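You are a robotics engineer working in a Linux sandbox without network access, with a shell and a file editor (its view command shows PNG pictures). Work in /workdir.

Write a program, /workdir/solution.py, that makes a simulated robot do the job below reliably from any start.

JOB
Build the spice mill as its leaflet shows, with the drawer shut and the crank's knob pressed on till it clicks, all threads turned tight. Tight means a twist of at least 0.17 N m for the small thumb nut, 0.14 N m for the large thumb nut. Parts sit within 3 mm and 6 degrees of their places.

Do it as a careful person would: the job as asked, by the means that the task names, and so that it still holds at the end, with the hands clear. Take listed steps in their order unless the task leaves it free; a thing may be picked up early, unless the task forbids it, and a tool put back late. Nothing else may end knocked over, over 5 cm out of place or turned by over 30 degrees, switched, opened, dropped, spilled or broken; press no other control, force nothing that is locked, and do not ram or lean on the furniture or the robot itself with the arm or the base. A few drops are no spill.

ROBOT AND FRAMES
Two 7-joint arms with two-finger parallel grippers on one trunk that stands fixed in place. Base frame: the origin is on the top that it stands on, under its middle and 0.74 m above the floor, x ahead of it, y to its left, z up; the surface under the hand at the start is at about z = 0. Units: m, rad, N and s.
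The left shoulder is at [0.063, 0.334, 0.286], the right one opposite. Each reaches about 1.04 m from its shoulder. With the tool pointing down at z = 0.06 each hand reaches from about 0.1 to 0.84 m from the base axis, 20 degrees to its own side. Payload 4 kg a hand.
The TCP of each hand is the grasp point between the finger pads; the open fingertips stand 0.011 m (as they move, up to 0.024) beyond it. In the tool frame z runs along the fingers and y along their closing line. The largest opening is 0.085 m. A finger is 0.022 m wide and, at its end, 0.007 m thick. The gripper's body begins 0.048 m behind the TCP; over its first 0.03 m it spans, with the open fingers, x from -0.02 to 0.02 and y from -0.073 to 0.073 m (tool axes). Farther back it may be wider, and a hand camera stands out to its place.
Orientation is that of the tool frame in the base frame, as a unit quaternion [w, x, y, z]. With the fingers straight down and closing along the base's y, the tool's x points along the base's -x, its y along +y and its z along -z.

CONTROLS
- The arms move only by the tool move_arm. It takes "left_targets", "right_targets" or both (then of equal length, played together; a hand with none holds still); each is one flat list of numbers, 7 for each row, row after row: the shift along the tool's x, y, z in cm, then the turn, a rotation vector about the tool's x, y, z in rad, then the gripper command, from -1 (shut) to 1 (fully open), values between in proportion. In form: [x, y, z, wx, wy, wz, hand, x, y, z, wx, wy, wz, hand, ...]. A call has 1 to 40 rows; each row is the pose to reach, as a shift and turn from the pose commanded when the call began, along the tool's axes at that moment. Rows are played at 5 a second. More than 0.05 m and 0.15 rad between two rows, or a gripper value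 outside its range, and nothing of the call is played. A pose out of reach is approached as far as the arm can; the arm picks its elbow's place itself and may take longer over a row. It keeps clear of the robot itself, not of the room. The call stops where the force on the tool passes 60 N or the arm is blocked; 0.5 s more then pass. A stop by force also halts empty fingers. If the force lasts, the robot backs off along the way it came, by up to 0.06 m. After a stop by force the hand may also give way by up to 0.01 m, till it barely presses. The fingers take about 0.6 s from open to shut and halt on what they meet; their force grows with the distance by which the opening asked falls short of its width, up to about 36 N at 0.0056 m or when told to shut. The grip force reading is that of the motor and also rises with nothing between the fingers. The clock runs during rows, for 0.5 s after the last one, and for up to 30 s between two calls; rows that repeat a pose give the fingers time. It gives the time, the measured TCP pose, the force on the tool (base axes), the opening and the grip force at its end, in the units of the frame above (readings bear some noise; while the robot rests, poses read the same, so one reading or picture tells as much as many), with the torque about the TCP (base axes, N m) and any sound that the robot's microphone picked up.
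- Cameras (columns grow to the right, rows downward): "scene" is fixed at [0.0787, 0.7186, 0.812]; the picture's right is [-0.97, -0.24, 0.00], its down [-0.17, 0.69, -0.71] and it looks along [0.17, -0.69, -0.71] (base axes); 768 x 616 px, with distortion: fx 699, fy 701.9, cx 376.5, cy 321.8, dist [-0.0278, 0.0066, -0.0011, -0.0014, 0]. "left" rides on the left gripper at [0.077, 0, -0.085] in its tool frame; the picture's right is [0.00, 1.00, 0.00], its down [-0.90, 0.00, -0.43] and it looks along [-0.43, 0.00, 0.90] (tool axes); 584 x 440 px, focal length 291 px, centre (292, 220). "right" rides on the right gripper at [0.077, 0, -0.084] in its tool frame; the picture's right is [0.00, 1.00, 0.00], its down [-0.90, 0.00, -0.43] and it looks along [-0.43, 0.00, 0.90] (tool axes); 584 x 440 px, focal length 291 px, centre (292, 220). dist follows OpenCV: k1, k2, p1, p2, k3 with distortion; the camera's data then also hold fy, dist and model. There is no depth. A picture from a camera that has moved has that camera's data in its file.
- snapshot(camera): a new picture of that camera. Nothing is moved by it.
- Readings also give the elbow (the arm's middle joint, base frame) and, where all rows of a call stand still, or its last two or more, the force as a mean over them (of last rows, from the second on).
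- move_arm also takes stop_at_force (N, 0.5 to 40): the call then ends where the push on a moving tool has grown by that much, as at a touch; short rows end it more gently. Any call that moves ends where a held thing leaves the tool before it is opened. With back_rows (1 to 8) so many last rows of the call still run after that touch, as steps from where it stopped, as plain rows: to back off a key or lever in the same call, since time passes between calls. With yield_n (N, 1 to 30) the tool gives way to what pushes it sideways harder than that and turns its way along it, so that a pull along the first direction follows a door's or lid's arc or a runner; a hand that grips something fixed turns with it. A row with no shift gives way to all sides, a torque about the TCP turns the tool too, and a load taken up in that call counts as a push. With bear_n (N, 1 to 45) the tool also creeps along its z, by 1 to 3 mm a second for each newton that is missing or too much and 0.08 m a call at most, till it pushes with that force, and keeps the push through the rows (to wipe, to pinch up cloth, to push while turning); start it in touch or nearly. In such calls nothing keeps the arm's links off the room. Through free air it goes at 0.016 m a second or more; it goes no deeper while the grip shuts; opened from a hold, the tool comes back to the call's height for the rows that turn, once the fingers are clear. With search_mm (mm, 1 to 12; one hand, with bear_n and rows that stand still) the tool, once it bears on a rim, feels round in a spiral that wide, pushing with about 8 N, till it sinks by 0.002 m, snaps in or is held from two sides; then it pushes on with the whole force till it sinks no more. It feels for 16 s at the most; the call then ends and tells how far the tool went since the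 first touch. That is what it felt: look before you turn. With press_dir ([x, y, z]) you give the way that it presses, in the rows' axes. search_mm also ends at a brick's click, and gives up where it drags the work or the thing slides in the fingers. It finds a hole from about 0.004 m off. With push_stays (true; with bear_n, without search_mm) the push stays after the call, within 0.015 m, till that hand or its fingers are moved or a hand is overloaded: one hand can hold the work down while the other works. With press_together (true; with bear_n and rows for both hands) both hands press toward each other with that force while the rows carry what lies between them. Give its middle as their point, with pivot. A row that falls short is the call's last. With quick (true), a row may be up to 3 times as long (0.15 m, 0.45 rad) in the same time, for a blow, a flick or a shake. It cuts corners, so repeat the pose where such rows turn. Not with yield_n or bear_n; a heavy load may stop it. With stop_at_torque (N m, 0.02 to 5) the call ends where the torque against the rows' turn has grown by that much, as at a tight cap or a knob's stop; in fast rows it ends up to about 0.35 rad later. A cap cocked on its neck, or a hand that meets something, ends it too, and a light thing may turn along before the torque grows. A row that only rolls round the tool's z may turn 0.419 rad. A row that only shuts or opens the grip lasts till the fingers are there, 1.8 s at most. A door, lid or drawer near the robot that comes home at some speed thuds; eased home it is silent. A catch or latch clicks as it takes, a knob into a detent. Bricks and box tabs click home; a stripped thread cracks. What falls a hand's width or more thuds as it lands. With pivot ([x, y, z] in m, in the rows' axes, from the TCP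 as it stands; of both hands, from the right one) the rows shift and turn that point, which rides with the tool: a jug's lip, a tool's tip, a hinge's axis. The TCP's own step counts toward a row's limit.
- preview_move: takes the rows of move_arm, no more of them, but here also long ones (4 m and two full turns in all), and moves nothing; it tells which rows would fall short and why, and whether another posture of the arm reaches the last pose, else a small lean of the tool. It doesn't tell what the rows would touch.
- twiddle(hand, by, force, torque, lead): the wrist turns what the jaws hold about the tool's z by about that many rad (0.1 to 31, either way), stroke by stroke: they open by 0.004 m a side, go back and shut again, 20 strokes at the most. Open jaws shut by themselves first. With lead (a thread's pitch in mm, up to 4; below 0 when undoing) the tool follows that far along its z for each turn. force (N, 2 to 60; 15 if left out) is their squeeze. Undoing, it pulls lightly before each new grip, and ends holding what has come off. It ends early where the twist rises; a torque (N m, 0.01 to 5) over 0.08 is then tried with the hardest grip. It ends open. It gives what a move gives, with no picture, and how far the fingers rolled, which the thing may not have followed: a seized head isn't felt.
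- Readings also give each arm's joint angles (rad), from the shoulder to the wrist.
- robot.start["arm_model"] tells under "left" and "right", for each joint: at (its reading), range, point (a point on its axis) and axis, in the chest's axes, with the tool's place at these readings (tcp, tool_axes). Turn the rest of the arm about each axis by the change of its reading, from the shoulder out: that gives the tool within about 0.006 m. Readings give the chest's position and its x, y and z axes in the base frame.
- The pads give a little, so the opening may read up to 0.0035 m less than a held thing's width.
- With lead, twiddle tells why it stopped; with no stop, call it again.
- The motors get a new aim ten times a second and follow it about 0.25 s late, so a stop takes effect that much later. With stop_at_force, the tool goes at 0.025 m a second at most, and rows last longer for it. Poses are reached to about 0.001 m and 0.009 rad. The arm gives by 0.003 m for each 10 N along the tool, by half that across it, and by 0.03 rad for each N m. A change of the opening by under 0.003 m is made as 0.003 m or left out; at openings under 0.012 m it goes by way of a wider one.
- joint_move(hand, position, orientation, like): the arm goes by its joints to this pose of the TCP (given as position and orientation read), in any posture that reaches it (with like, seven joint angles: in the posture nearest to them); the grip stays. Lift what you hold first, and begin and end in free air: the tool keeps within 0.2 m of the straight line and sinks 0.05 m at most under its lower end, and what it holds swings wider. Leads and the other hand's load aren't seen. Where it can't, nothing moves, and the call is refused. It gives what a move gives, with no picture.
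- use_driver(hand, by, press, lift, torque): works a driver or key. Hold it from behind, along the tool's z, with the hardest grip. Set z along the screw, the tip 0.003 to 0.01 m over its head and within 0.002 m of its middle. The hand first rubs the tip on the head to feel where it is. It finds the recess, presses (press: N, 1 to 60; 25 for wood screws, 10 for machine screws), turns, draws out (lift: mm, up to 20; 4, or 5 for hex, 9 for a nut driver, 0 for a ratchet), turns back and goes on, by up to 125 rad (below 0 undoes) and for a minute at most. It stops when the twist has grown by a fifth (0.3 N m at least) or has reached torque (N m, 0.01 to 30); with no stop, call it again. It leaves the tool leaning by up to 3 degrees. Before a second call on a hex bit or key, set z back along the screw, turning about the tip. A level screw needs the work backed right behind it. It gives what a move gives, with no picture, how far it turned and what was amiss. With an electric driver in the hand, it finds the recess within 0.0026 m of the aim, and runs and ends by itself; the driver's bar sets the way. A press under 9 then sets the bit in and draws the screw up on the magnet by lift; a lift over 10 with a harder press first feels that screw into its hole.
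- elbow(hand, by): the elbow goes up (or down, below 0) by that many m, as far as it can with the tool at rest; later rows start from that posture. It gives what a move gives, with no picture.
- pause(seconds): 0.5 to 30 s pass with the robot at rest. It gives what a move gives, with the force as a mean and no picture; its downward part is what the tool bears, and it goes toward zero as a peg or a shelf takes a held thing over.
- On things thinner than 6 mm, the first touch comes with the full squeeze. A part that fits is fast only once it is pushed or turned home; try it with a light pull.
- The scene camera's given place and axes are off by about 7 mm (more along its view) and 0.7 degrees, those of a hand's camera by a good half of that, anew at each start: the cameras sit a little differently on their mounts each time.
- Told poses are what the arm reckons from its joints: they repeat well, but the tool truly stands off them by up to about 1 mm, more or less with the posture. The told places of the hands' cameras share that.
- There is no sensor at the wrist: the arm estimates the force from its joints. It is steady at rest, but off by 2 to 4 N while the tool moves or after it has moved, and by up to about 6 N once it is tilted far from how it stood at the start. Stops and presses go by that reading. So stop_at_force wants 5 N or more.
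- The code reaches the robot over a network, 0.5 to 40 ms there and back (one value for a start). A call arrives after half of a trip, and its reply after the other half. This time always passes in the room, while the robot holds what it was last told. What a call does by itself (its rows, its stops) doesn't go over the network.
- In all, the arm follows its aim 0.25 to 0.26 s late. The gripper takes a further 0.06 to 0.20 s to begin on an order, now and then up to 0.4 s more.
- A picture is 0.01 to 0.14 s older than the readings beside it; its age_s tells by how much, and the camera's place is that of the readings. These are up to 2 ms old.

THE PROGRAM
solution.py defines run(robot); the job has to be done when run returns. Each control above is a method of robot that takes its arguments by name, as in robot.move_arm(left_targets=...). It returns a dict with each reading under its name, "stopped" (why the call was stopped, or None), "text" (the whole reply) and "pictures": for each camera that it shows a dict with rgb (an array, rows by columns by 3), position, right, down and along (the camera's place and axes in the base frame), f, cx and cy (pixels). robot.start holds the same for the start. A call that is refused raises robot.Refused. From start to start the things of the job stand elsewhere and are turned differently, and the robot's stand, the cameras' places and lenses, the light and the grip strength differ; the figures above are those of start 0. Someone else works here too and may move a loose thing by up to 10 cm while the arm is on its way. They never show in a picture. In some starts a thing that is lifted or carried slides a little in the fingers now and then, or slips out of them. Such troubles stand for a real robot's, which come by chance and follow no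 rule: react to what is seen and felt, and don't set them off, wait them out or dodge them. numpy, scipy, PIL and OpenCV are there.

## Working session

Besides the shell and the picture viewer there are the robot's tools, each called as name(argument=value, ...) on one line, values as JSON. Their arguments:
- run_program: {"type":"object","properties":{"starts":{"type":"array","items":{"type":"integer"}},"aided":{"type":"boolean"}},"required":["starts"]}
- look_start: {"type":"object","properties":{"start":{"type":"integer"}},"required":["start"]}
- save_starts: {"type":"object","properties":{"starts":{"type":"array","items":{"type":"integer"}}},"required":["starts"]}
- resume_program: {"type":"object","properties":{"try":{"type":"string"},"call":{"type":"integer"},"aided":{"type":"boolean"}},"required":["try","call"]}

Start 0 reads:
clock: 0.0
left_position: [0.3676, 0.0778, 0.4028]
left_orientation: [0.0, 0.001, 1.0, -0.001]
left_contact_force: [0.0, 0.0, 0.0]
left_ft_torque: [0.0, 0.0, 0.0]
left_finger_gap: 0.0851
left_finger_force: 0.0
left_joint angles: [0.691, 0.199, 0.012, 1.328, -0.003, 1.614, 2.464]
left_elbow: [0.1281, 0.281, 0.6979]
right_position: [0.307, -0.2167, 0.4138]
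right_orientation: [0.0, 0.0, 1.0, -0.001]
right_contact_force: [0.0, 0.0, 0.0]
right_ft_torque: [0.0, 0.0, 0.0]
right_finger_gap: 0.0851
right_finger_force: 0.1
right_joint angles: [1.274, -0.162, 0.695, 1.628, 0.106, 1.637, 2.564]
right_elbow: [0.0479, -0.3932, 0.702]
chest position: [-0.0001, 0.0003, 0.2857]
chest axes: [[1.0, 0.0, 0.0], [0.0, 1.0, 0.0], [0.0, 0.0, 1.0]]
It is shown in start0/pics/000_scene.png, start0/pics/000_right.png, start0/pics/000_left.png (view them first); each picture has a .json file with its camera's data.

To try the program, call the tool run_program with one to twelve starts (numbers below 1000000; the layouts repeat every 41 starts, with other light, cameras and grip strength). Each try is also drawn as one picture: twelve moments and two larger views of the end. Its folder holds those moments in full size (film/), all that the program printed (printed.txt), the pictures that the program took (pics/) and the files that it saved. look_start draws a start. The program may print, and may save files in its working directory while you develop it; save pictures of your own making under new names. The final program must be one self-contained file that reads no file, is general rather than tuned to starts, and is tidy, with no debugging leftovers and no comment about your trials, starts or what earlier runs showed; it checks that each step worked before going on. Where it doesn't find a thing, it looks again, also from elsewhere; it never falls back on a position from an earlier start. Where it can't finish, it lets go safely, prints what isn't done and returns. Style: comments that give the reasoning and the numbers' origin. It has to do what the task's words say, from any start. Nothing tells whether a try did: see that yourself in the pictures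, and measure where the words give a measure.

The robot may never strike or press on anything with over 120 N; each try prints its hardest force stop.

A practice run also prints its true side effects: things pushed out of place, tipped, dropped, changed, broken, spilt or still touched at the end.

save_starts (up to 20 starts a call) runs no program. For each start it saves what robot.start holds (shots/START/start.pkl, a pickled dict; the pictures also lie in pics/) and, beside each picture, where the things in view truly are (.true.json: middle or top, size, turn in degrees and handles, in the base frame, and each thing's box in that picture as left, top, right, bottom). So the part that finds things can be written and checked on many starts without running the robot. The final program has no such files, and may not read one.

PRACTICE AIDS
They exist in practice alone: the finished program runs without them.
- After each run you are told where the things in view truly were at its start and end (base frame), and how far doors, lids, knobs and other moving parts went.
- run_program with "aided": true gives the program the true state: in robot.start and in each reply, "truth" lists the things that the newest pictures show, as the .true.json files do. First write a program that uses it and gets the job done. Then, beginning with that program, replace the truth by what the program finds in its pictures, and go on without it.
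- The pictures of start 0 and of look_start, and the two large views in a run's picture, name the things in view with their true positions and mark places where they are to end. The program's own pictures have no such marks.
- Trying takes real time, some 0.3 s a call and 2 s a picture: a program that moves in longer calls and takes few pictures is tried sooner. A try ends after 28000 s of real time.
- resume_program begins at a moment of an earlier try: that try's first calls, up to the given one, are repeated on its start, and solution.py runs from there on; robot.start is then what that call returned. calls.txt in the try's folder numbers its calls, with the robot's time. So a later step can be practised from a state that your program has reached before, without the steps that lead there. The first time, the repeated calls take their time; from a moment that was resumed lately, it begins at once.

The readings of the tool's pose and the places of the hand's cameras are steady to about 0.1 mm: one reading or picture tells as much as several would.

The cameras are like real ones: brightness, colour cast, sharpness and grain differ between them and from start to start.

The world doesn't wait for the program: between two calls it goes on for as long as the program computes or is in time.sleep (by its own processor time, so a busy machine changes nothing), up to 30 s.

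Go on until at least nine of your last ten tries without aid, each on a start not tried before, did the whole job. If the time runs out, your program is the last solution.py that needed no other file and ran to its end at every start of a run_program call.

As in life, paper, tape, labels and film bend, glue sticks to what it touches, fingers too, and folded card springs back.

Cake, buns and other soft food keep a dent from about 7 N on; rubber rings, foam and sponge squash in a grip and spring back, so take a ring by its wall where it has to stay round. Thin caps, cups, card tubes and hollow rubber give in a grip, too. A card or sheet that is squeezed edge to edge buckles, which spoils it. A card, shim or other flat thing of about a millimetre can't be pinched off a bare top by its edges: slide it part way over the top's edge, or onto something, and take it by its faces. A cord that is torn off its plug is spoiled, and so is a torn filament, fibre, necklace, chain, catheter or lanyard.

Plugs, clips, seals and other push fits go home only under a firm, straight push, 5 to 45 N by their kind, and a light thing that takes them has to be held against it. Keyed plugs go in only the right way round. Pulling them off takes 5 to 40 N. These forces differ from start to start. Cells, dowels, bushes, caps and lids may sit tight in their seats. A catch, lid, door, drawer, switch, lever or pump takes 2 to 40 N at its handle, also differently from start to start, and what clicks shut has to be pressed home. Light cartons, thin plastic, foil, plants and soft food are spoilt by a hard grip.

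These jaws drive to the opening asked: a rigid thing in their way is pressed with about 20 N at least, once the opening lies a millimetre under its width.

```bash
cd /workdir; ls -laR . | head -50; cat start0/pics/*.json; nproc; free -g; python3 -c "import cv2, scipy, numpy; print(cv2.__version__, scipy.__version__, numpy.__version__)"
```

```text
.:
total 16
drwxr-xr-x  4 agent agent 4096 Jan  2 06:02 .
drwxr-xr-x 22 root  root  4096 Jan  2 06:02 ..
drwxr-xr-x  2 agent agent 4096 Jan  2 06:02 pics
drwxr-xr-x  3 agent agent 4096 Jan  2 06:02 start0

./pics:
total 8
drwxr-xr-x 2 agent agent 4096 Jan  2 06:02 .
drwxr-xr-x 4 agent agent 4096 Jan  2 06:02 ..

./start0:
total 12
drwxr-xr-x 3 agent agent 4096 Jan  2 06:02 .
drwxr-xr-x 4 agent agent 4096 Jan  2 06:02 ..
drwxr-xr-x 2 agent agent 4096 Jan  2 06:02 pics

./start0/pics:
total 1384
drwxr-xr-x 2 agent agent   4096 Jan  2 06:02 .
drwxr-xr-x 3 agent agent   4096 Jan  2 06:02 ..
-rw-r--r-- 1 agent agent    197 Jan  1  1970 000_left.json
-rw-r--r-- 1 agent agent 334934 Jan  1  1970 000_left.png
-rw-r--r-- 1 agent agent    198 Jan  1  1970 000_right.json
-rw-r--r-- 1 agent agent 377116 Jan  1  1970 000_right.png
-rw-r--r-- 1 agent agent    276 Jan  1  1970 000_scene.json
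-rw-r--r-- 1 agent agent 679730 Jan  1  1970 000_scene.png
{"position": [0.2909, 0.0778, 0.4886], "right": [0.0022, 1.0, -0.0028], "down": [0.9032, -0.0007, 0.4293], "along": [0.4293, -0.0034, -0.9032], "f": 290.9, "cx": 292.0, "cy": 220.0, "age_s": 0.034}{"position": [0.2289, -0.2149, 0.4984], "right": [-0.0006, 1.0, -0.0016], "down": [0.9027, 0.0012, 0.4304], "along": [0.4304, -0.0012, -0.9027], "f": 290.9, "cx": 292.0, "cy": 220.0, "age_s": 0.046}{"position": [0.0787, 0.7186, 0.812], "right": [-0.9708, -0.2399, 0.0], "down": [-0.1693, 0.6851, -0.7085], "along": [0.17, -0.6878, -0.7057], "f": 699.0, "cx": 376.5, "cy": 321.8, "fy": 701.9, "dist": [-0.0278, 0.0066, -0.0011, -0.0014, 0], "model": "radial", "age_s": 0.113}2
               total        used        free      shared  buff/cache   available
Mem:               3           0           3           0           0           3
Swap:              0           0           0
4.12.0 1.16.1 2.3.5
```

View /workdir/start0/pics/000_scene.png

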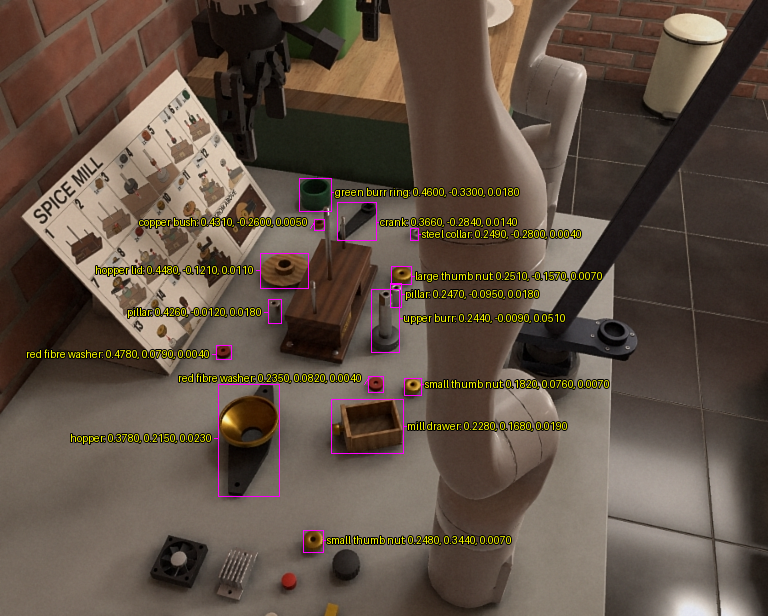

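View /workdir/start0/pics/000_right.png

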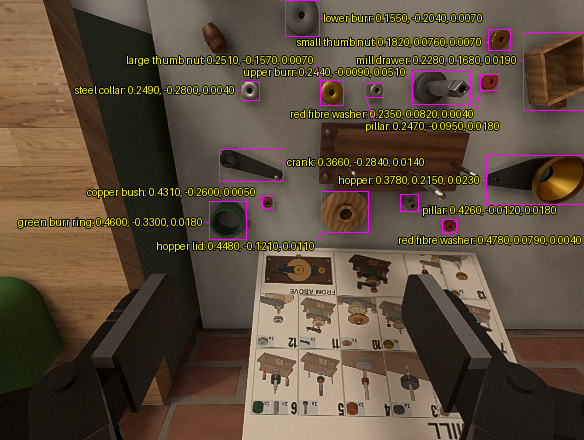

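View /workdir/start0/pics/000_left.png

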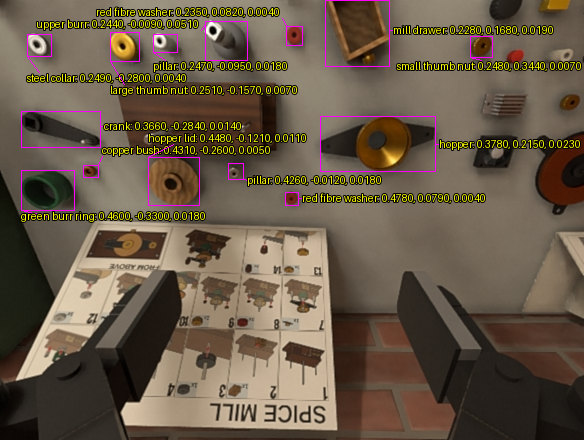

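save_starts(starts=[0,1,2,3,4,5,6,7,8,9,10,11,12,13,14,15,16,17,18,19])

```text
shots/0: start.pkl, pics/000_scene.true.json, pics/000_right.true.json, pics/000_left.true.json
shots/1: start.pkl, pics/000_scene.true.json, pics/000_right.true.json, pics/000_left.true.json
shots/2: start.pkl, pics/000_scene.true.json, pics/000_right.true.json, pics/000_left.true.json
shots/3: start.pkl, pics/000_scene.true.json, pics/000_right.true.json, pics/000_left.true.json
shots/4: start.pkl, pics/000_scene.true.json, pics/000_right.true.json, pics/000_left.true.json
shots/5: start.pkl, pics/000_scene.true.json, pics/000_right.true.json, pics/000_left.true.json
shots/6: start.pkl, pics/000_scene.true.json, pics/000_right.true.json, pics/000_left.true.json
shots/7: start.pkl, pics/000_scene.true.json, pics/000_right.true.json, pics/000_left.true.json
shots/8: start.pkl, pics/000_scene.true.json, pics/000_right.true.json, pics/000_left.true.json
shots/9: start.pkl, pics/000_scene.true.json, pics/000_right.true.json, pics/000_left.true.json
shots/10: start.pkl, pics/000_scene.true.json, pics/000_right.true.json, pics/000_left.true.json
shots/11: start.pkl, pics/000_scene.true.json, pics/000_right.true.json, pics/000_left.true.json
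shots/12: start.pkl, pics/000_scene.true.json, pics/000_right.true.json, pics/000_left.true.json
shots/13: start.pkl, pics/000_scene.true.json, pics/000_right.true.json, pics/000_left.true.json
shots/14: start.pkl, pics/000_scene.true.json, pics/000_right.true.json, pics/000_left.true.json
shots/15: start.pkl, pics/000_scene.true.json, pics/000_right.true.json, pics/000_left.true.json
shots/16: start.pkl, pics/000_scene.true.json, pics/000_right.true.json, pics/000_left.true.json
shots/17: start.pkl, pics/000_scene.true.json, pics/000_right.true.json, pics/000_left.true.json
shots/18: start.pkl, pics/000_scene.true.json, pics/000_right.true.json, pics/000_left.true.json
shots/19: start.pkl, pics/000_scene.true.json, pics/000_right.true.json, pics/000_left.true.json
```

save_starts(starts=[20,21,22,23,24,25,26,27,28,29,30,31,32,33,34,35,36,37,38,39])

```text
shots/20: start.pkl, pics/000_scene.true.json, pics/000_right.true.json, pics/000_left.true.json
shots/21: start.pkl, pics/000_scene.true.json, pics/000_right.true.json, pics/000_left.true.json
shots/22: start.pkl, pics/000_scene.true.json, pics/000_right.true.json, pics/000_left.true.json
shots/23: start.pkl, pics/000_scene.true.json, pics/000_right.true.json, pics/000_left.true.json
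shots/24: start.pkl, pics/000_scene.true.json, pics/000_right.true.json, pics/000_left.true.json
shots/25: start.pkl, pics/000_scene.true.json, pics/000_right.true.json, pics/000_left.true.json
shots/26: start.pkl, pics/000_scene.true.json, pics/000_right.true.json, pics/000_left.true.json
shots/27: start.pkl, pics/000_scene.true.json, pics/000_right.true.json, pics/000_left.true.json
shots/28: start.pkl, pics/000_scene.true.json, pics/000_right.true.json, pics/000_left.true.json
shots/29: start.pkl, pics/000_scene.true.json, pics/000_right.true.json, pics/000_left.true.json
shots/30: start.pkl, pics/000_scene.true.json, pics/000_right.true.json, pics/000_left.true.json
shots/31: start.pkl, pics/000_scene.true.json, pics/000_right.true.json, pics/000_left.true.json
shots/32: start.pkl, pics/000_scene.true.json, pics/000_right.true.json, pics/000_left.true.json
shots/33: start.pkl, pics/000_scene.true.json, pics/000_right.true.json, pics/000_left.true.json
shots/34: start.pkl, pics/000_scene.true.json, pics/000_right.true.json, pics/000_left.true.json
shots/35: start.pkl, pics/000_scene.true.json, pics/000_right.true.json, pics/000_left.true.json
shots/36: start.pkl, pics/000_scene.true.json, pics/000_right.true.json, pics/000_left.true.json
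shots/37: start.pkl, pics/000_scene.true.json, pics/000_right.true.json, pics/000_left.true.json
shots/38: start.pkl, pics/000_scene.true.json, pics/000_right.true.json, pics/000_left.true.json
shots/39: start.pkl, pics/000_scene.true.json, pics/000_right.true.json, pics/000_left.true.json
```

```bash
cd /workdir; ls -R shots/0; cat shots/0/pics/000_scene.true.json; echo; cat shots/0/pics/000_right.true.json; echo; python3 -c "
import pickle
d=pickle.load(open('shots/0/start.pkl','rb'))
for k,v in d.items():
    if k!='pictures': print(k, v)
for k,v in d['pictures'].items(): print(k, {a:(b if a!='rgb' else b.shape) for a,b in v.items()})
"
```

```text
shots/0:
pics
start.pkl

shots/0/pics:
000_left.json
000_left.png
000_left.true.json
000_right.json
000_right.png
000_right.true.json
000_scene.json
000_scene.png
000_scene.true.json
{"time_s": 0.0, "things": [{"name": "mill drawer", "centre": [0.228, 0.168, 0.019], "size": [0.056, 0.092, 0.039], "yaw": 116.0, "tilt": 0, "foot_top_z": [0.0, 0.039], "box": [331, 399, 403, 453]}, {"name": "lower burr", "centre": [0.155, -0.204, 0.007], "size": [0.045, 0.045, 0.014], "yaw": 97.0, "tilt": 0, "foot_top_z": [0.0, 0.014]}, {"name": "copper bush", "centre": [0.431, -0.26, 0.005], "size": [0.018, 0.018, 0.01], "yaw": 90.0, "tilt": 0, "foot_top_z": [0.0, 0.01], "box": [314, 219, 324, 230]}, {"name": "upper burr", "centre": [0.244, -0.009, 0.051], "size": [0.045, 0.045, 0.102], "yaw": 142.0, "tilt": 0, "foot_top_z": [0.0, 0.102], "box": [371, 289, 399, 352]}, {"name": "green burr ring", "centre": [0.46, -0.33, 0.018], "size": [0.058, 0.058, 0.036], "yaw": -109.0, "tilt": 0, "foot_top_z": [0.0, 0.036], "box": [299, 178, 331, 211]}, {"name": "hopper", "centre": [0.378, 0.215, 0.023], "size": [0.18, 0.08, 0.045], "yaw": -83.0, "tilt":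 0, "foot_top_z": [0.0, 0.045], "box": [218, 384, 279, 496]}, {"name": "pillar", "centre": [0.426, -0.012, 0.018], "size": [0.018, 0.018, 0.036], "yaw": 20.0, "tilt": 0, "foot_top_z": [0.0, 0.037], "box": [268, 299, 281, 323]}, {"name": "red fibre washer", "centre": [0.235, 0.082, 0.004], "size": [0.022, 0.022, 0.008], "yaw": -166.0, "tilt": 0, "foot_top_z": [0.0, 0.008], "box": [368, 376, 383, 392]}, {"name": "pillar", "centre": [0.247, -0.095, 0.018], "size": [0.018, 0.018, 0.036], "yaw": -42.0, "tilt": 0, "foot_top_z": [0.0, 0.037], "box": [390, 283, 401, 307]}, {"name": "red fibre washer", "centre": [0.478, 0.079, 0.004], "size": [0.022, 0.022, 0.008], "yaw": -12.0, "tilt": 0, "foot_top_z": [0.0, 0.008], "box": [216, 345, 231, 359]}, {"name": "hopper lid", "centre": [0.448, -0.121, 0.011], "size": [0.084, 0.084, 0.022], "yaw": -146.0, "tilt": 0, "foot_top_z": [0.0, 0.022], "box": [260, 253, 308, 288]}, {"name": "crank", "centre": [0.366, -0.284, 0.014], "size": [0.108, 0.028, 0.028], "yaw": 71.0, "tilt": 0, "foot_top_z": [0.0, 0.028], "box": [337, 202, 376, 240]}, {"name": "steel collar", "centre": [0.249, -0.28, 0.004], "size": [0.026, 0.026, 0.008], "yaw": -37.0, "tilt": 0, "foot_top_z": [0.0, 0.008], "box": [410, 228, 418, 240]}, {"name": "small thumb nut", "centre": [0.182, 0.076, 0.007], "size": [0.023, 0.023, 0.014], "yaw": 83.0, "tilt": 0, "foot_top_z": [0.0, 0.014], "box": [404, 378, 421, 395]}, {"name": "small thumb nut", "centre": [0.248, 0.344, 0.007], "size": [0.023, 0.023, 0.014], "yaw": 76.0, "tilt": 0, "foot_top_z": [0.0, 0.014], "box": [303, 530, 323, 552]}, {"name": "large thumb nut", "centre": [0.251, -0.157, 0.007], "size": [0.033, 0.033, 0.014], "yaw": -129.0, "tilt": 0, "foot_top_z": [0.0, 0.014], "box": [391, 266, 411, 284]}]}
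{"time_s": 0.0, "things": [{"name": "mill drawer", "centre": [0.228, 0.168, 0.019], "size": [0.056, 0.092, 0.039], "yaw": 116.0, "tilt": 0, "foot_top_z": [0.0, 0.039], "box": [523, 32, 584, 110]}, {"name": "lower burr", "centre": [0.155, -0.204, 0.007], "size": [0.045, 0.045, 0.014], "yaw": 97.0, "tilt": 0, "foot_top_z": [0.0, 0.014], "box": [285, 0, 319, 36]}, {"name": "copper bush", "centre": [0.431, -0.26, 0.005], "size": [0.018, 0.018, 0.01], "yaw": 90.0, "tilt": 0, "foot_top_z": [0.0, 0.01], "box": [262, 196, 273, 208]}, {"name": "upper burr", "centre": [0.244, -0.009, 0.051], "size": [0.045, 0.045, 0.102], "yaw": 142.0, "tilt": 0, "foot_top_z": [0.0, 0.102], "box": [412, 71, 470, 104]}, {"name": "green burr ring", "centre": [0.46, -0.33, 0.018], "size": [0.058, 0.058, 0.036], "yaw": -109.0, "tilt": 0, "foot_top_z": [0.0, 0.036], "box": [209, 201, 246, 239]}, {"name": "hopper", "centre": [0.378, 0.215, 0.023], "size": [0.18, 0.08, 0.045], "yaw": -83.0, "tilt": 0, "foot_top_z": [0.0, 0.045], "box": [486, 155, 584, 204]}, {"name": "pillar", "centre": [0.426, -0.012, 0.018], "size": [0.018, 0.018, 0.036], "yaw": 20.0, "tilt": 0, "foot_top_z": [0.0, 0.037], "box": [400, 194, 418, 211]}, {"name": "red fibre washer", "centre": [0.235, 0.082, 0.004], "size": [0.022, 0.022, 0.008], "yaw": -166.0, "tilt": 0, "foot_top_z": [0.0, 0.008], "box": [480, 74, 499, 90]}, {"name": "pillar", "centre": [0.247, -0.095, 0.018], "size": [0.018, 0.018, 0.036], "yaw": -42.0, "tilt": 0, "foot_top_z": [0.0, 0.037], "box": [365, 83, 383, 97]}, {"name": "red fibre washer", "centre": [0.478, 0.079, 0.004], "size": [0.022, 0.022, 0.008], "yaw": -12.0, "tilt": 0, "foot_top_z": [0.0, 0.008], "box": [442, 219, 456, 232]}, {"name": "hopper lid", "centre": [0.448, -0.121, 0.011], "size": [0.084, 0.084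, 0.022], "yaw": -146.0, "tilt": 0, "foot_top_z": [0.0, 0.022], "box": [321, 191, 368, 232]}, {"name": "crank", "centre": [0.366, -0.284, 0.014], "size": [0.108, 0.028, 0.028], "yaw": 71.0, "tilt": 0, "foot_top_z": [0.0, 0.028], "box": [219, 149, 283, 181]}, {"name": "steel collar", "centre": [0.249, -0.28, 0.004], "size": [0.026, 0.026, 0.008], "yaw": -37.0, "tilt": 0, "foot_top_z": [0.0, 0.008], "box": [241, 81, 259, 100]}, {"name": "small thumb nut", "centre": [0.182, 0.076, 0.007], "size": [0.023, 0.023, 0.014], "yaw": 83.0, "tilt": 0, "foot_top_z": [0.0, 0.014], "box": [488, 29, 510, 50]}, {"name": "small thumb nut", "centre": [0.248, 0.344, 0.007], "size": [0.023, 0.023, 0.014], "yaw": 76.0, "tilt": 0, "foot_top_z": [0.0, 0.014]}, {"name": "large thumb nut", "centre": [0.251, -0.157, 0.007], "size": [0.033, 0.033, 0.014], "yaw": -129.0, "tilt": 0, "foot_top_z": [0.0, 0.014], "box": [320, 80, 343, 105]}]}
stopped None
text clock: 0.0
left_position: [0.3676, 0.0778, 0.4028]
left_orientation: [0.0, 0.001, 1.0, -0.001]
left_contact_force: [0.0, 0.0, 0.0]
left_ft_torque: [0.0, 0.0, 0.0]
left_finger_gap: 0.0851
left_finger_force: 0.0
left_joint angles: [0.691, 0.199, 0.012, 1.328, -0.003, 1.614, 2.464]
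left_elbow: [0.1281, 0.281, 0.6979]
right_position: [0.307, -0.2167, 0.4138]
right_orientation: [0.0, 0.0, 1.0, -0.001]
right_contact_force: [0.0, 0.0, 0.0]
right_ft_torque: [0.0, 0.0, 0.0]
right_finger_gap: 0.0851
right_finger_force: 0.1
right_joint angles: [1.274, -0.162, 0.695, 1.628, 0.106, 1.637, 2.564]
right_elbow: [0.0479, -0.3932, 0.702]
chest position: [-0.0001, 0.0003, 0.2857]
chest axes: [[1.0, 0.0, 0.0], [0.0, 1.0, 0.0], [0.0, 0.0, 1.0]]
clock 0.0
left_position [0.3676, 0.0778, 0.4028]
left_orientation [0.0, 0.001, 1.0, -0.001]
left_contact_force [0.0, 0.0, 0.0]
left_ft_torque [0.0, 0.0, 0.0]
left_finger_gap 0.0851
left_finger_force 0.0
left_joint angles [0.691, 0.199, 0.012, 1.328, -0.003, 1.614, 2.464]
left_elbow [0.1281, 0.281, 0.6979]
right_position [0.307, -0.2167, 0.4138]
right_orientation [0.0, 0.0, 1.0, -0.001]
right_contact_force [0.0, 0.0, 0.0]
right_ft_torque [0.0, 0.0, 0.0]
right_finger_gap 0.0851
right_finger_force 0.1
right_joint angles [1.274, -0.162, 0.695, 1.628, 0.106, 1.637, 2.564]
right_elbow [0.0479, -0.3932, 0.702]
chest position [-0.0001, 0.0003, 0.2857]
chest axes [[1.0, 0.0, 0.0], [0.0, 1.0, 0.0], [0.0, 0.0, 1.0]]
arm_model {'left': {'at': [0.6908, 0.19932, 0.01152, 1.3275, -0.00419, 1.61391, 2.46371], 'range': [[-3.05433, 3.05433], [-2.19911, 2.19911], [-3.05433, 3.05433], [0.03491, 2.53073], [-3.05433, 3.05433], [-2.04204, 2.04204], [-3.05433, 3.05433]], 'point': [[0.06, 0.33, -0.1283], [0.0634, 0.3341, 0.0], [0.0996, 0.3125, 0.2063], [0.1277, 0.281, 0.4125], [0.2856, 0.1452, 0.4216], [0.3678, 0.0786, 0.4263], [0.3677, 0.0781, 0.2588]], 'axis': [[0.0, 0.0, -1.0], [0.6371, 0.7707, 0.0], [0.1526, -0.1261, 0.9802], [0.6284, 0.7779, 0.0023], [0.7771, -0.6278, 0.044], [0.6285, 0.7778, -0.0019], [-0.0004, -0.002, -1.0]], 'slides': [False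, False, False, False, False, False, False], 'tcp': [0.3676, 0.0778, 0.1168], 'tool_axes': [[-1.0, 0.0018, 0.0004], [0.0018, 1.0, -0.002], [-0.0004, -0.002, -1.0]]}, 'right': {'at': [1.27357, -0.16284, 0.69464, 1.62926, 0.10559, 1.63764, 2.56406], 'range': [[-3.05433, 3.05433], [-2.19911, 2.19911], [-3.05433, 3.05433], [0.03491, 2.53073], [-3.05433, 3.05433], [-2.04204, 2.04204], [-3.05433, 3.05433]], 'point': [[0.06, -0.33, -0.1283], [0.0651, -0.3316, 0.0], [0.0612, -0.366, 0.2076], [0.0478, -0.3934, 0.4159], [0.2184, -0.2744, 0.4305], [0.3068, -0.2164, 0.4375], [0.3068, -0.2165, 0.2701]], 'axis': [[0.0, 0.0, 1.0], [-0.9562, 0.2928, 0.0], [0.0475, 0.155, -0.9868], [-0.5496, 0.8289, 0.1038], [-0.8354, -0.5456, -0.0667], [-0.5467, 0.8373, -0.0014], [-0.0006, 0.0013, 1.0]], 'slides': [False, False, False, False, False, False, False], 'tcp': [0.3069, -0.2167, 0.128], 'tool_axes': [[-1.0, -0.0008, -0.0006], [-0.0008, 1.0, -0.0013], [0.0006, -0.0013, -1.0]]}}
scene {'position': array([0.0787, 0.7186, 0.812 ]), 'right': array([-0.9708, -0.2399,  0.    ]), 'down': array([-0.1693,  0.6851, -0.7085]), 'along': array([ 0.17  , -0.6878, -0.7057]), 'f': 699.0, 'cx': 376.5, 'cy': 321.8, 'fy': 701.9, 'dist': array([-0.0278,  0.0066, -0.0011, -0.0014,  0.    ]), 'model': 'radial', 'age_s': 0.113, 'rgb': (616, 768, 3)}
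right {'position': array([ 0.2289, -0.2149,  0.4984]), 'right': array([-6.0e-04,  1.0e+00, -1.6e-03]), 'down': array([0.9027, 0.0012, 0.4304]), 'along': array([ 0.4304, -0.0012, -0.9027]), 'f': 290.9, 'cx': 292.0, 'cy': 220.0, 'age_s': 0.046, 'rgb': (440, 584, 3)}
left {'position': array([0.2909, 0.0778, 0.4886]), 'right': array([ 0.0022,  1.    , -0.0028]), 'down': array([ 9.032e-01, -7.000e-04,  4.293e-01]), 'along': array([ 0.4293, -0.0034, -0.9032]), 'f': 290.9, 'cx': 292.0, 'cy': 220.0, 'age_s': 0.034, 'rgb': (440, 584, 3)}
```

```bash
cd /workdir; mkdir -p v; python3 -c "
from PIL import Image
for grp in range(2):
  W=Image.new('RGB',(768*2,616*2))
  for i in range(4):
    W.paste(Image.open(f'shots/{grp*4+i+1}/pics/000_scene.png'),(768*(i%2),616*(i//2)))
  W.save(f'v/m{grp}.png')
"
```

```text
(no output)
```

View /workdir/v/m0.png

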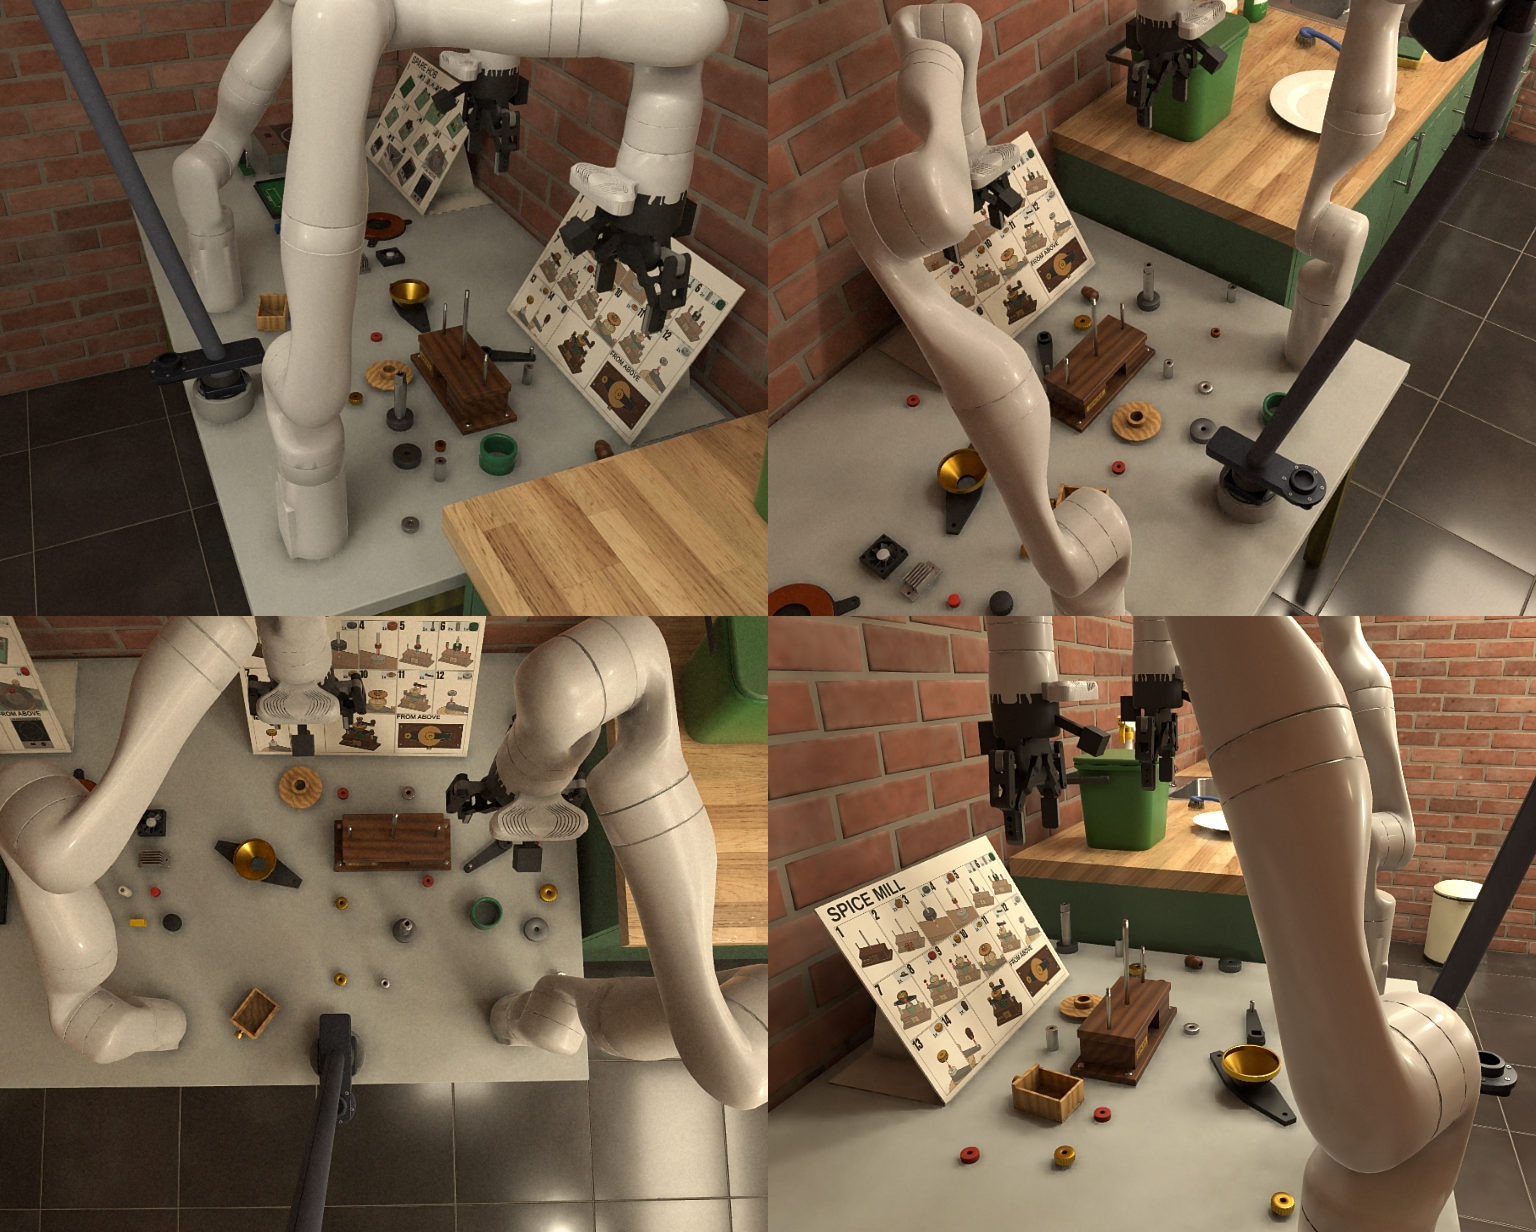

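View /workdir/v/m1.png

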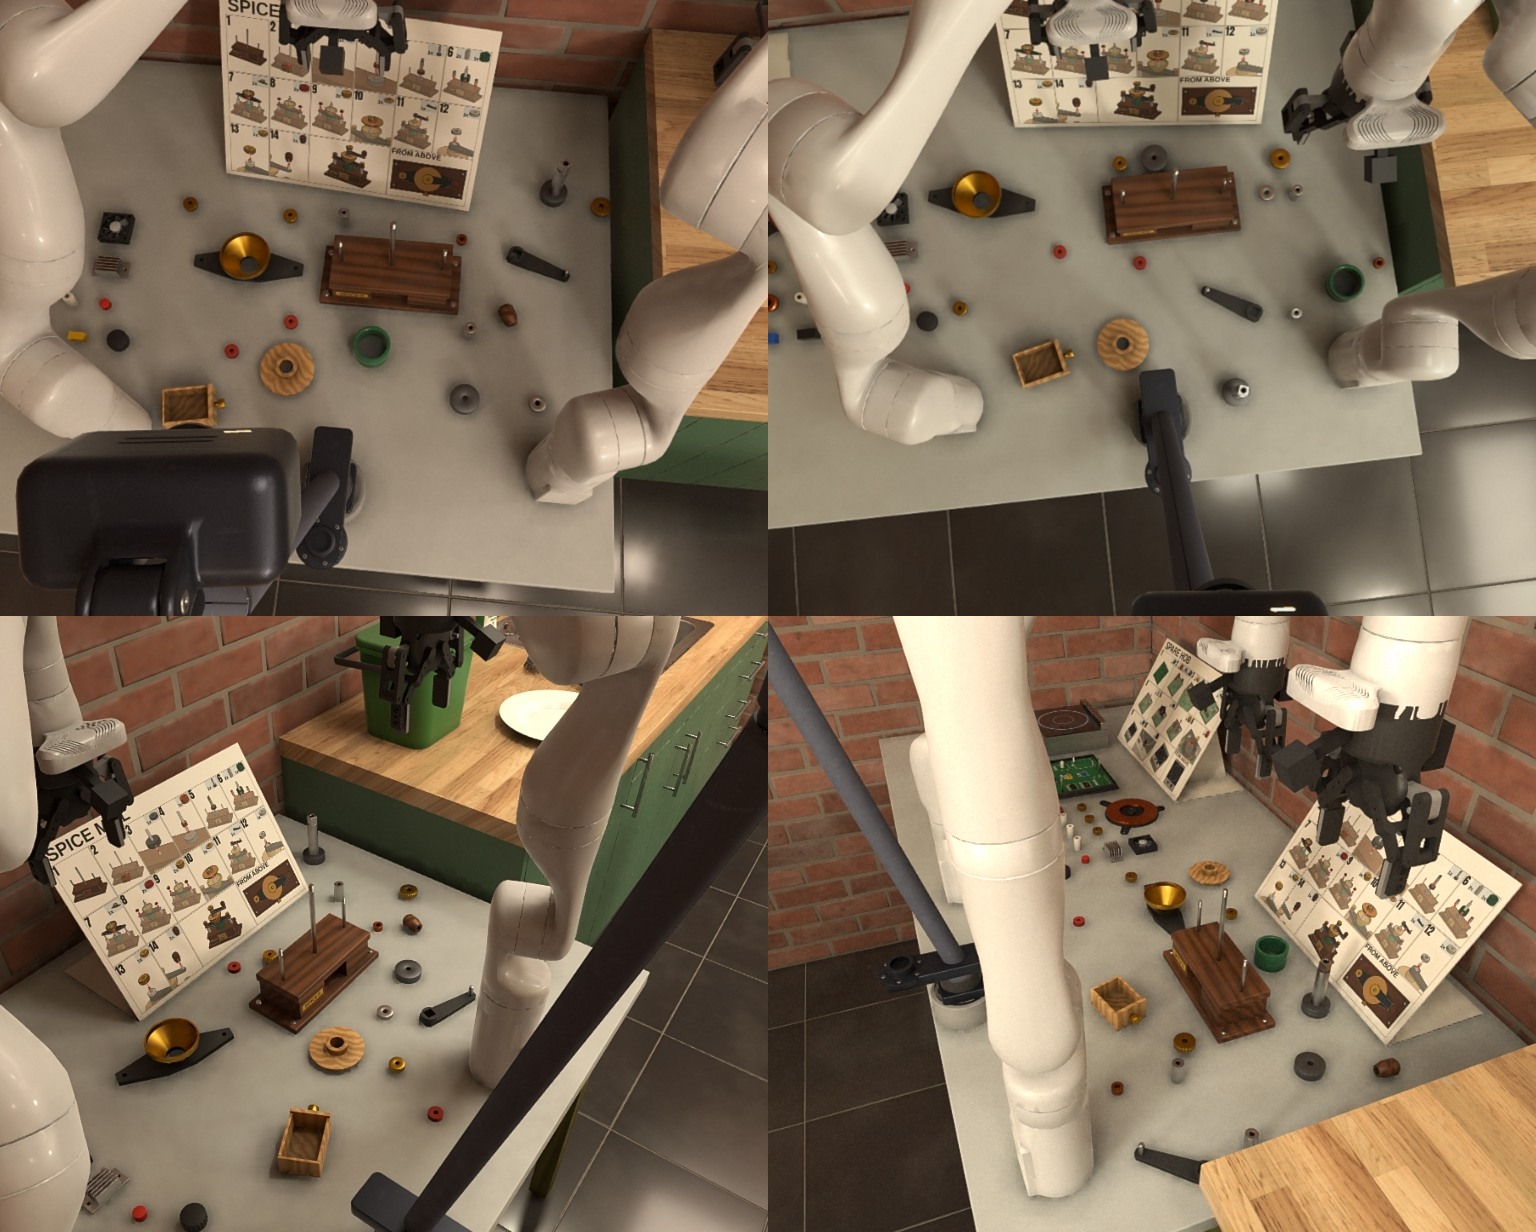

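```bash
cd /workdir; cat > stats.py <<'E'
import json,glob,collections,numpy as np,pickle
D=collections.defaultdict(list)
import matplotlib
E
python3 -c "import matplotlib; print(matplotlib.__version__)"; python3 -c "import torch"; python3 -c "import sklearn"; python3 -c "import mujoco"; which gcc g++ cc; cat > stats.py <<'E'
import json,glob,collections,numpy as np,pickle
D=collections.defaultdict(list)
for s in range(40):
    seen={}
    for c in ['scene','left','right']:
        for t in json.load(open(f'shots/{s}/pics/000_{c}.true.json'))['things']:
            seen[(t['name'],tuple(t['centre']))]=t
    for t in seen.values(): D[t['name']].append((s,t))
    d=pickle.load(open(f'shots/{s}/start.pkl','rb'))
    print(s,len(seen),d['left_position'],d['right_position'],d['chest position'],d['pictures']['scene']['position'], d['pictures']['left']['f'],d['pictures']['right']['f'],d['pictures']['left']['rgb'].shape, d['pictures']['left'].get('dist'))
for n,l in D.items():
    c=np.array([t['centre'] for s,t in l]);sz=np.array([t['size'] for s,t in l])
    print(n,len(l),c.min(0),c.max(0),sz.min(0),sz.max(0),set(t['tilt'] for s,t in l),set(k for s,t in l for k in t))
E
python3 stats.py
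```

```text
0 16 [0.3676, 0.0778, 0.4028] [0.307, -0.2167, 0.4138] [-0.0001, 0.0003, 0.2857] [0.0787 0.7186 0.812 ] 290.9 290.9 (440, 584, 3) None
1 16 [0.4593, -0.0245, 0.3908] [0.3991, -0.4839, 0.4052] [0.0, 0.0002, 0.2858] [-0.1372 -1.1157  0.9117] 290.9 290.9 (440, 584, 3) None
2 16 [0.4543, 0.0682, 0.3627] [0.3141, -0.2075, 0.4902] [0.0, 0.0001, 0.2857] [-0.2701  0.6789  1.1326] 290.9 290.9 (440, 584, 3) None
3 16 [0.4595, 0.0113, 0.4071] [0.3014, -0.2251, 0.4886] [0.0001, -0.0002, 0.2858] [ 0.0484 -0.0693  1.2402] 290.9 290.9 (440, 584, 3) None
4 16 [0.4587, 0.0307, 0.3629] [0.3868, -0.248, 0.3841] [0.0001, -0.0001, 0.2858] [0.0929 0.7074 0.523 ] 290.9 290.9 (440, 584, 3) None
5 16 [0.4598, 0.0157, 0.3903] [0.4103, -0.4663, 0.4375] [0.0001, -0.0001, 0.286] [-0.155  -0.0783  1.1477] 290.9 290.9 (440, 584, 3) None
6 16 [0.4584, 0.0346, 0.3627] [0.2986, -0.2297, 0.4209] [0.0, 0.0, 0.2859] [0.0132 0.0267 1.2132] 290.9 290.9 (440, 584, 3) None
7 16 [0.4594, -0.0017, 0.4012] [0.2623, -0.3777, 0.4878] [0.0001, 0.0002, 0.2859] [-0.185   0.3479  0.8697] 290.9 290.9 (440, 584, 3) None
8 16 [0.4592, -0.021, 0.3629] [0.346, -0.4186, 0.4519] [-0.0001, 0.0, 0.2858] [-0.0217 -0.8173  0.7737] 290.9 290.9 (440, 584, 3) None
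9 16 [0.375, 0.03, 0.4548] [0.3286, -0.3216, 0.4132] [-0.0001, -0.0001, 0.2858] [ 0.0713 -0.1079  1.1267] 290.9 290.9 (440, 584, 3) None
10 16 [0.3753, -0.0207, 0.447] [0.2498, -0.2812, 0.4749] [-0.0, -0.0001, 0.2857] [-0.0252 -1.0776  0.8386] 290.9 290.9 (440, 584, 3) None
11 16 [0.456, 0.0589, 0.391] [0.3155, -0.205, 0.4313] [0.0001, 0.0001, 0.2858] [-0.0754  0.0448  1.1289] 290.9 290.9 (440, 584, 3) None
12 16 [0.3634, 0.0972, 0.3933] [0.2941, -0.2347, 0.4744] [0.0001, 0.0001, 0.2859] [-0.0435 -0.0321  1.1668] 290.9 290.9 (440, 584, 3) None
13 16 [0.4583, 0.0363, 0.363] [0.3081, -0.3409, 0.4158] [-0.0, -0.0, 0.2858] [-0.1085 -0.0375  1.1307] 290.9 290.9 (440, 584, 3) None
14 16 [0.4593, -0.0167, 0.404] [0.3244, -0.3255, 0.4251] [-0.0, -0.0001, 0.2857] [-0.4312  0.878   0.906 ] 290.9 290.9 (440, 584, 3) None
15 16 [0.4534, -0.0762, 0.3629] [0.3421, -0.4217, 0.4287] [-0.0001, 0.0001, 0.2858] [-0.4958  0.5775  0.962 ] 290.9 290.9 (440, 584, 3) None
16 16 [0.3759, -0.0124, 0.4435] [0.3316, -0.3189, 0.3958] [-0.0001, -0.0001, 0.2858] [-0.2577 -1.09    0.9742] 290.9 290.9 (440, 584, 3) None
17 16 [0.4583, -0.0383, 0.3631] [0.0623, -0.6769, 0.4438] [0.0001, -0.0001, 0.2857] [-0.0388 -1.4526  0.988 ] 290.9 290.9 (440, 584, 3) None
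18 16 [0.4594, -0.0124, 0.3876] [0.4002, -0.4398, 0.4265] [-0.0001, -0.0, 0.2858] [0.0016 0.0085 1.1236] 290.9 290.9 (440, 584, 3) None
19 16 [0.3757, 0.0189, 0.4605] [0.3065, -0.3424, 0.454] [0.0001, 0.0001, 0.2858] [-0.1761  0.0765  1.3834] 290.9 290.9 (440, 584, 3) None
20 16 [0.4582, -0.0354, 0.363] [0.332, -0.5065, 0.392] [0.0, 0.0, 0.2858] [-0.0935 -1.1838  0.8693] 290.9 290.9 (440, 584, 3) None
21 16 [0.4579, 0.0392, 0.3889] [0.3602, -0.2861, 0.3901] [-0.0001, 0.0001, 0.2858] [-0.1864 -0.5606  0.9923] 290.9 290.9 (440, 584, 3) None
22 16 [0.3665, 0.0851, 0.363] [0.3138, -0.2071, 0.4599] [0.0002, -0.0001, 0.2857] [-0.0408  0.0383  1.1552] 290.9 290.9 (440, 584, 3) None
23 16 [0.4585, -0.0333, 0.3919] [0.2915, -0.2376, 0.4805] [-0.0001, 0.0, 0.2857] [-0.0637 -0.0022  1.1577] 290.9 290.9 (440, 584, 3) None
24 16 [0.3716, -0.0592, 0.4629] [0.3406, -0.5067, 0.4045] [0.0001, -0.0001, 0.2858] [ 0.0485 -0.7852  0.8236] 290.9 290.9 (440, 584, 3) None
25 16 [0.4562, 0.0575, 0.3633] [0.3058, -0.2192, 0.4723] [0.0, -0.0001, 0.2857] [ 0.1727 -0.749   0.7671] 290.9 290.9 (440, 584, 3) None
26 16 [0.4585, -0.033, 0.363] [0.338, -0.4253, 0.4389] [-0.0, -0.0, 0.2858] [-0.0529 -0.8816  0.9942] 290.9 290.9 (440, 584, 3) None
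27 16 [0.4568, -0.0502, 0.363] [0.3972, -0.4859, 0.3917] [-0.0, -0.0, 0.2859] [-0.2405 -0.8685  0.9142] 290.9 290.9 (440, 584, 3) None
28 16 [0.4593, -0.0221, 0.3887] [0.3854, -0.5477, 0.4053] [-0.0, -0.0, 0.2858] [-0.1273 -0.9974  0.7096] 290.9 290.9 (440, 584, 3) None
29 16 [0.4598, 0.0091, 0.4039] [0.2684, -0.263, 0.4626] [0.0001, -0.0, 0.2858] [ 0.0407 -0.8464  0.8602] 290.9 290.9 (440, 584, 3) None
30 16 [0.458, 0.0405, 0.3629] [0.3455, -0.304, 0.3967] [-0.0, 0.0001, 0.2857] [0.0976 0.1161 1.0916] 290.9 290.9 (440, 584, 3) None
31 16 [0.4565, -0.0555, 0.364] [0.2817, -0.3631, 0.4844] [0.0001, -0.0, 0.2858] [-0.4671  0.7918  0.8615] 290.9 290.9 (440, 584, 3) None
32 16 [0.3696, -0.0708, 0.3979] [0.3578, -0.5147, 0.3871] [0.0, 0.0, 0.2857] [-0.1822 -1.1837  1.253 ] 290.9 290.9 (440, 584, 3) None
33 16 [0.4599, -0.0078, 0.3636] [0.3644, -0.4025, 0.4503] [-0.0002, 0.0, 0.2858] [-0.2227  0.4226  0.8591] 290.9 290.9 (440, 584, 3) None
34 16 [0.3752, -0.0296, 0.4491] [0.2973, -0.3506, 0.4767] [0.0001, 0.0, 0.2857] [ 0.0929 -0.7977  0.9752] 290.9 290.9 (440, 584, 3) None
35 16 [0.4593, -0.0145, 0.3631] [0.2498, -0.2814, 0.4694] [-0.0001, -0.0001, 0.2859] [-0.0741  0.2448  0.9301] 290.9 290.9 (440, 584, 3) None
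36 16 [0.375, -0.0334, 0.4437] [0.3255, -0.435, 0.4501] [-0.0001, 0.0, 0.2858] [ 0.0404 -1.2193  0.7688] 290.9 290.9 (440, 584, 3) None
37 16 [0.3628, 0.0999, 0.4138] [0.3323, -0.1765, 0.4182] [-0.0002, -0.0, 0.2858] [-0.148   0.1189  1.1208] 290.9 290.9 (440, 584, 3) None
38 16 [0.4574, -0.0499, 0.3632] [0.0621, -0.6765, 0.4332] [0.0, 0.0, 0.2859] [ 0.0537 -1.2194  0.8524] 290.9 290.9 (440, 584, 3) None
39 16 [0.4556, 0.0656, 0.3938] [0.267, -0.2647, 0.4906] [-0.0001, 0.0001, 0.2859] [-0.1222 -0.0691  1.1659] 290.9 290.9 (440, 584, 3) None
mill drawer 40 [ 0.062 -0.6    0.019] [0.513 0.249 0.019] [0.056 0.092 0.039] [0.056 0.092 0.039] {0} {'size', 'name', 'foot_top_z', 'tilt', 'yaw', 'box', 'centre'}
lower burr 40 [ 0.089 -0.849  0.007] [0.51  0.019 0.007] [0.045 0.045 0.014] [0.045 0.045 0.014] {0} {'size', 'name', 'foot_top_z', 'tilt', 'yaw', 'box', 'centre'}
copper bush 40 [ 0.095 -0.776  0.005] [0.597 0.118 0.005] [0.018 0.018 0.01 ] [0.018 0.018 0.01 ] {0} {'size', 'name', 'foot_top_z', 'tilt', 'yaw', 'box', 'centre'}
upper burr 40 [ 0.029 -0.748  0.051] [ 0.637 -0.009  0.051] [0.045 0.045 0.102] [0.045 0.045 0.102] {0} {'size', 'name', 'foot_top_z', 'tilt', 'yaw', 'box', 'centre'}
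green burr ring 39 [ 0.037 -0.69   0.018] [ 0.52  -0.003  0.018] [0.058 0.058 0.036] [0.058 0.058 0.036] {0} {'size', 'name', 'foot_top_z', 'tilt', 'yaw', 'box', 'centre'}
hopper 40 [ 0.14  -0.317  0.023] [0.565 0.258 0.023] [0.18  0.08  0.045] [0.18  0.08  0.045] {0} {'size', 'name', 'foot_top_z', 'tilt', 'yaw', 'box', 'centre'}
pillar 79 [ 0.08  -0.809  0.018] [0.662 0.03  0.018] [0.018 0.018 0.036] [0.018 0.018 0.036] {0} {'size', 'name', 'foot_top_z', 'tilt', 'yaw', 'box', 'centre'}
red fibre washer 76 [ 0.055 -0.628  0.004] [0.58  0.345 0.004] [0.022 0.022 0.008] [0.022 0.022 0.008] {0} {'size', 'name', 'foot_top_z', 'tilt', 'yaw', 'box', 'centre'}
hopper lid 40 [ 0.127 -0.448  0.011] [0.61  0.277 0.011] [0.084 0.084 0.022] [0.084 0.084 0.022] {0} {'size', 'name', 'foot_top_z', 'tilt', 'yaw', 'box', 'centre'}
crank 40 [ 0.09  -0.793  0.014] [ 0.564 -0.045  0.014] [0.108 0.028 0.028] [0.108 0.028 0.028] {0} {'size', 'name', 'foot_top_z', 'tilt', 'yaw', 'box', 'centre'}
steel collar 40 [ 0.086 -0.79   0.004] [0.5   0.091 0.004] [0.026 0.026 0.008] [0.026 0.026 0.008] {0} {'size', 'name', 'foot_top_z', 'tilt', 'yaw', 'box', 'centre'}
small thumb nut 77 [ 0.068 -0.641  0.007] [0.548 0.344 0.007] [0.023 0.023 0.014] [0.023 0.023 0.014] {0} {'size', 'name', 'foot_top_z', 'tilt', 'yaw', 'box', 'centre'}
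large thumb nut 40 [ 0.038 -0.811  0.007] [ 0.65  -0.091  0.007] [0.033 0.033 0.014] [0.033 0.033 0.014] {0} {'size', 'name', 'foot_top_z', 'tilt', 'yaw', 'box', 'centre'}
crank knob 8 [ 0.254 -0.507  0.013] [ 0.552 -0.096  0.013] [0.026 0.026 0.035] [0.026 0.026 0.035] {90, 87} {'size', 'name', 'foot_top_z', 'tilt', 'yaw', 'box', 'centre'}Traceback (most recent call last):
  File "<string>", line 1, in <module>
    import matplotlib; print(matplotlib.__version__)
    ^^^^^^^^^^^^^^^^^
ModuleNotFoundError: No module named 'matplotlib'
Traceback (most recent call last):
  File "<string>", line 1, in <module>
    import torch
ModuleNotFoundError: No module named 'torch'
Traceback (most recent call last):
  File "<string>", line 1, in <module>
    import sklearn
ModuleNotFoundError: No module named 'sklearn'
which: no gcc in (/usr/local/sbin:/usr/local/bin:/usr/sbin:/usr/bin:/sbin:/bin)
which: no g++ in (/usr/local/sbin:/usr/local/bin:/usr/sbin:/usr/bin:/sbin:/bin)
which: no cc in (/usr/local/sbin:/usr/local/bin:/usr/sbin:/usr/bin:/sbin:/bin)
Traceback (most recent call last):
  File "/workdir/stats.py", line 12, in <module>
    c=np.array([t['centre'] for s,t in l]);sz=np.array([t['size'] for s,t in l])
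                                                        ~^^^^^^^^
KeyError: 'size'
```

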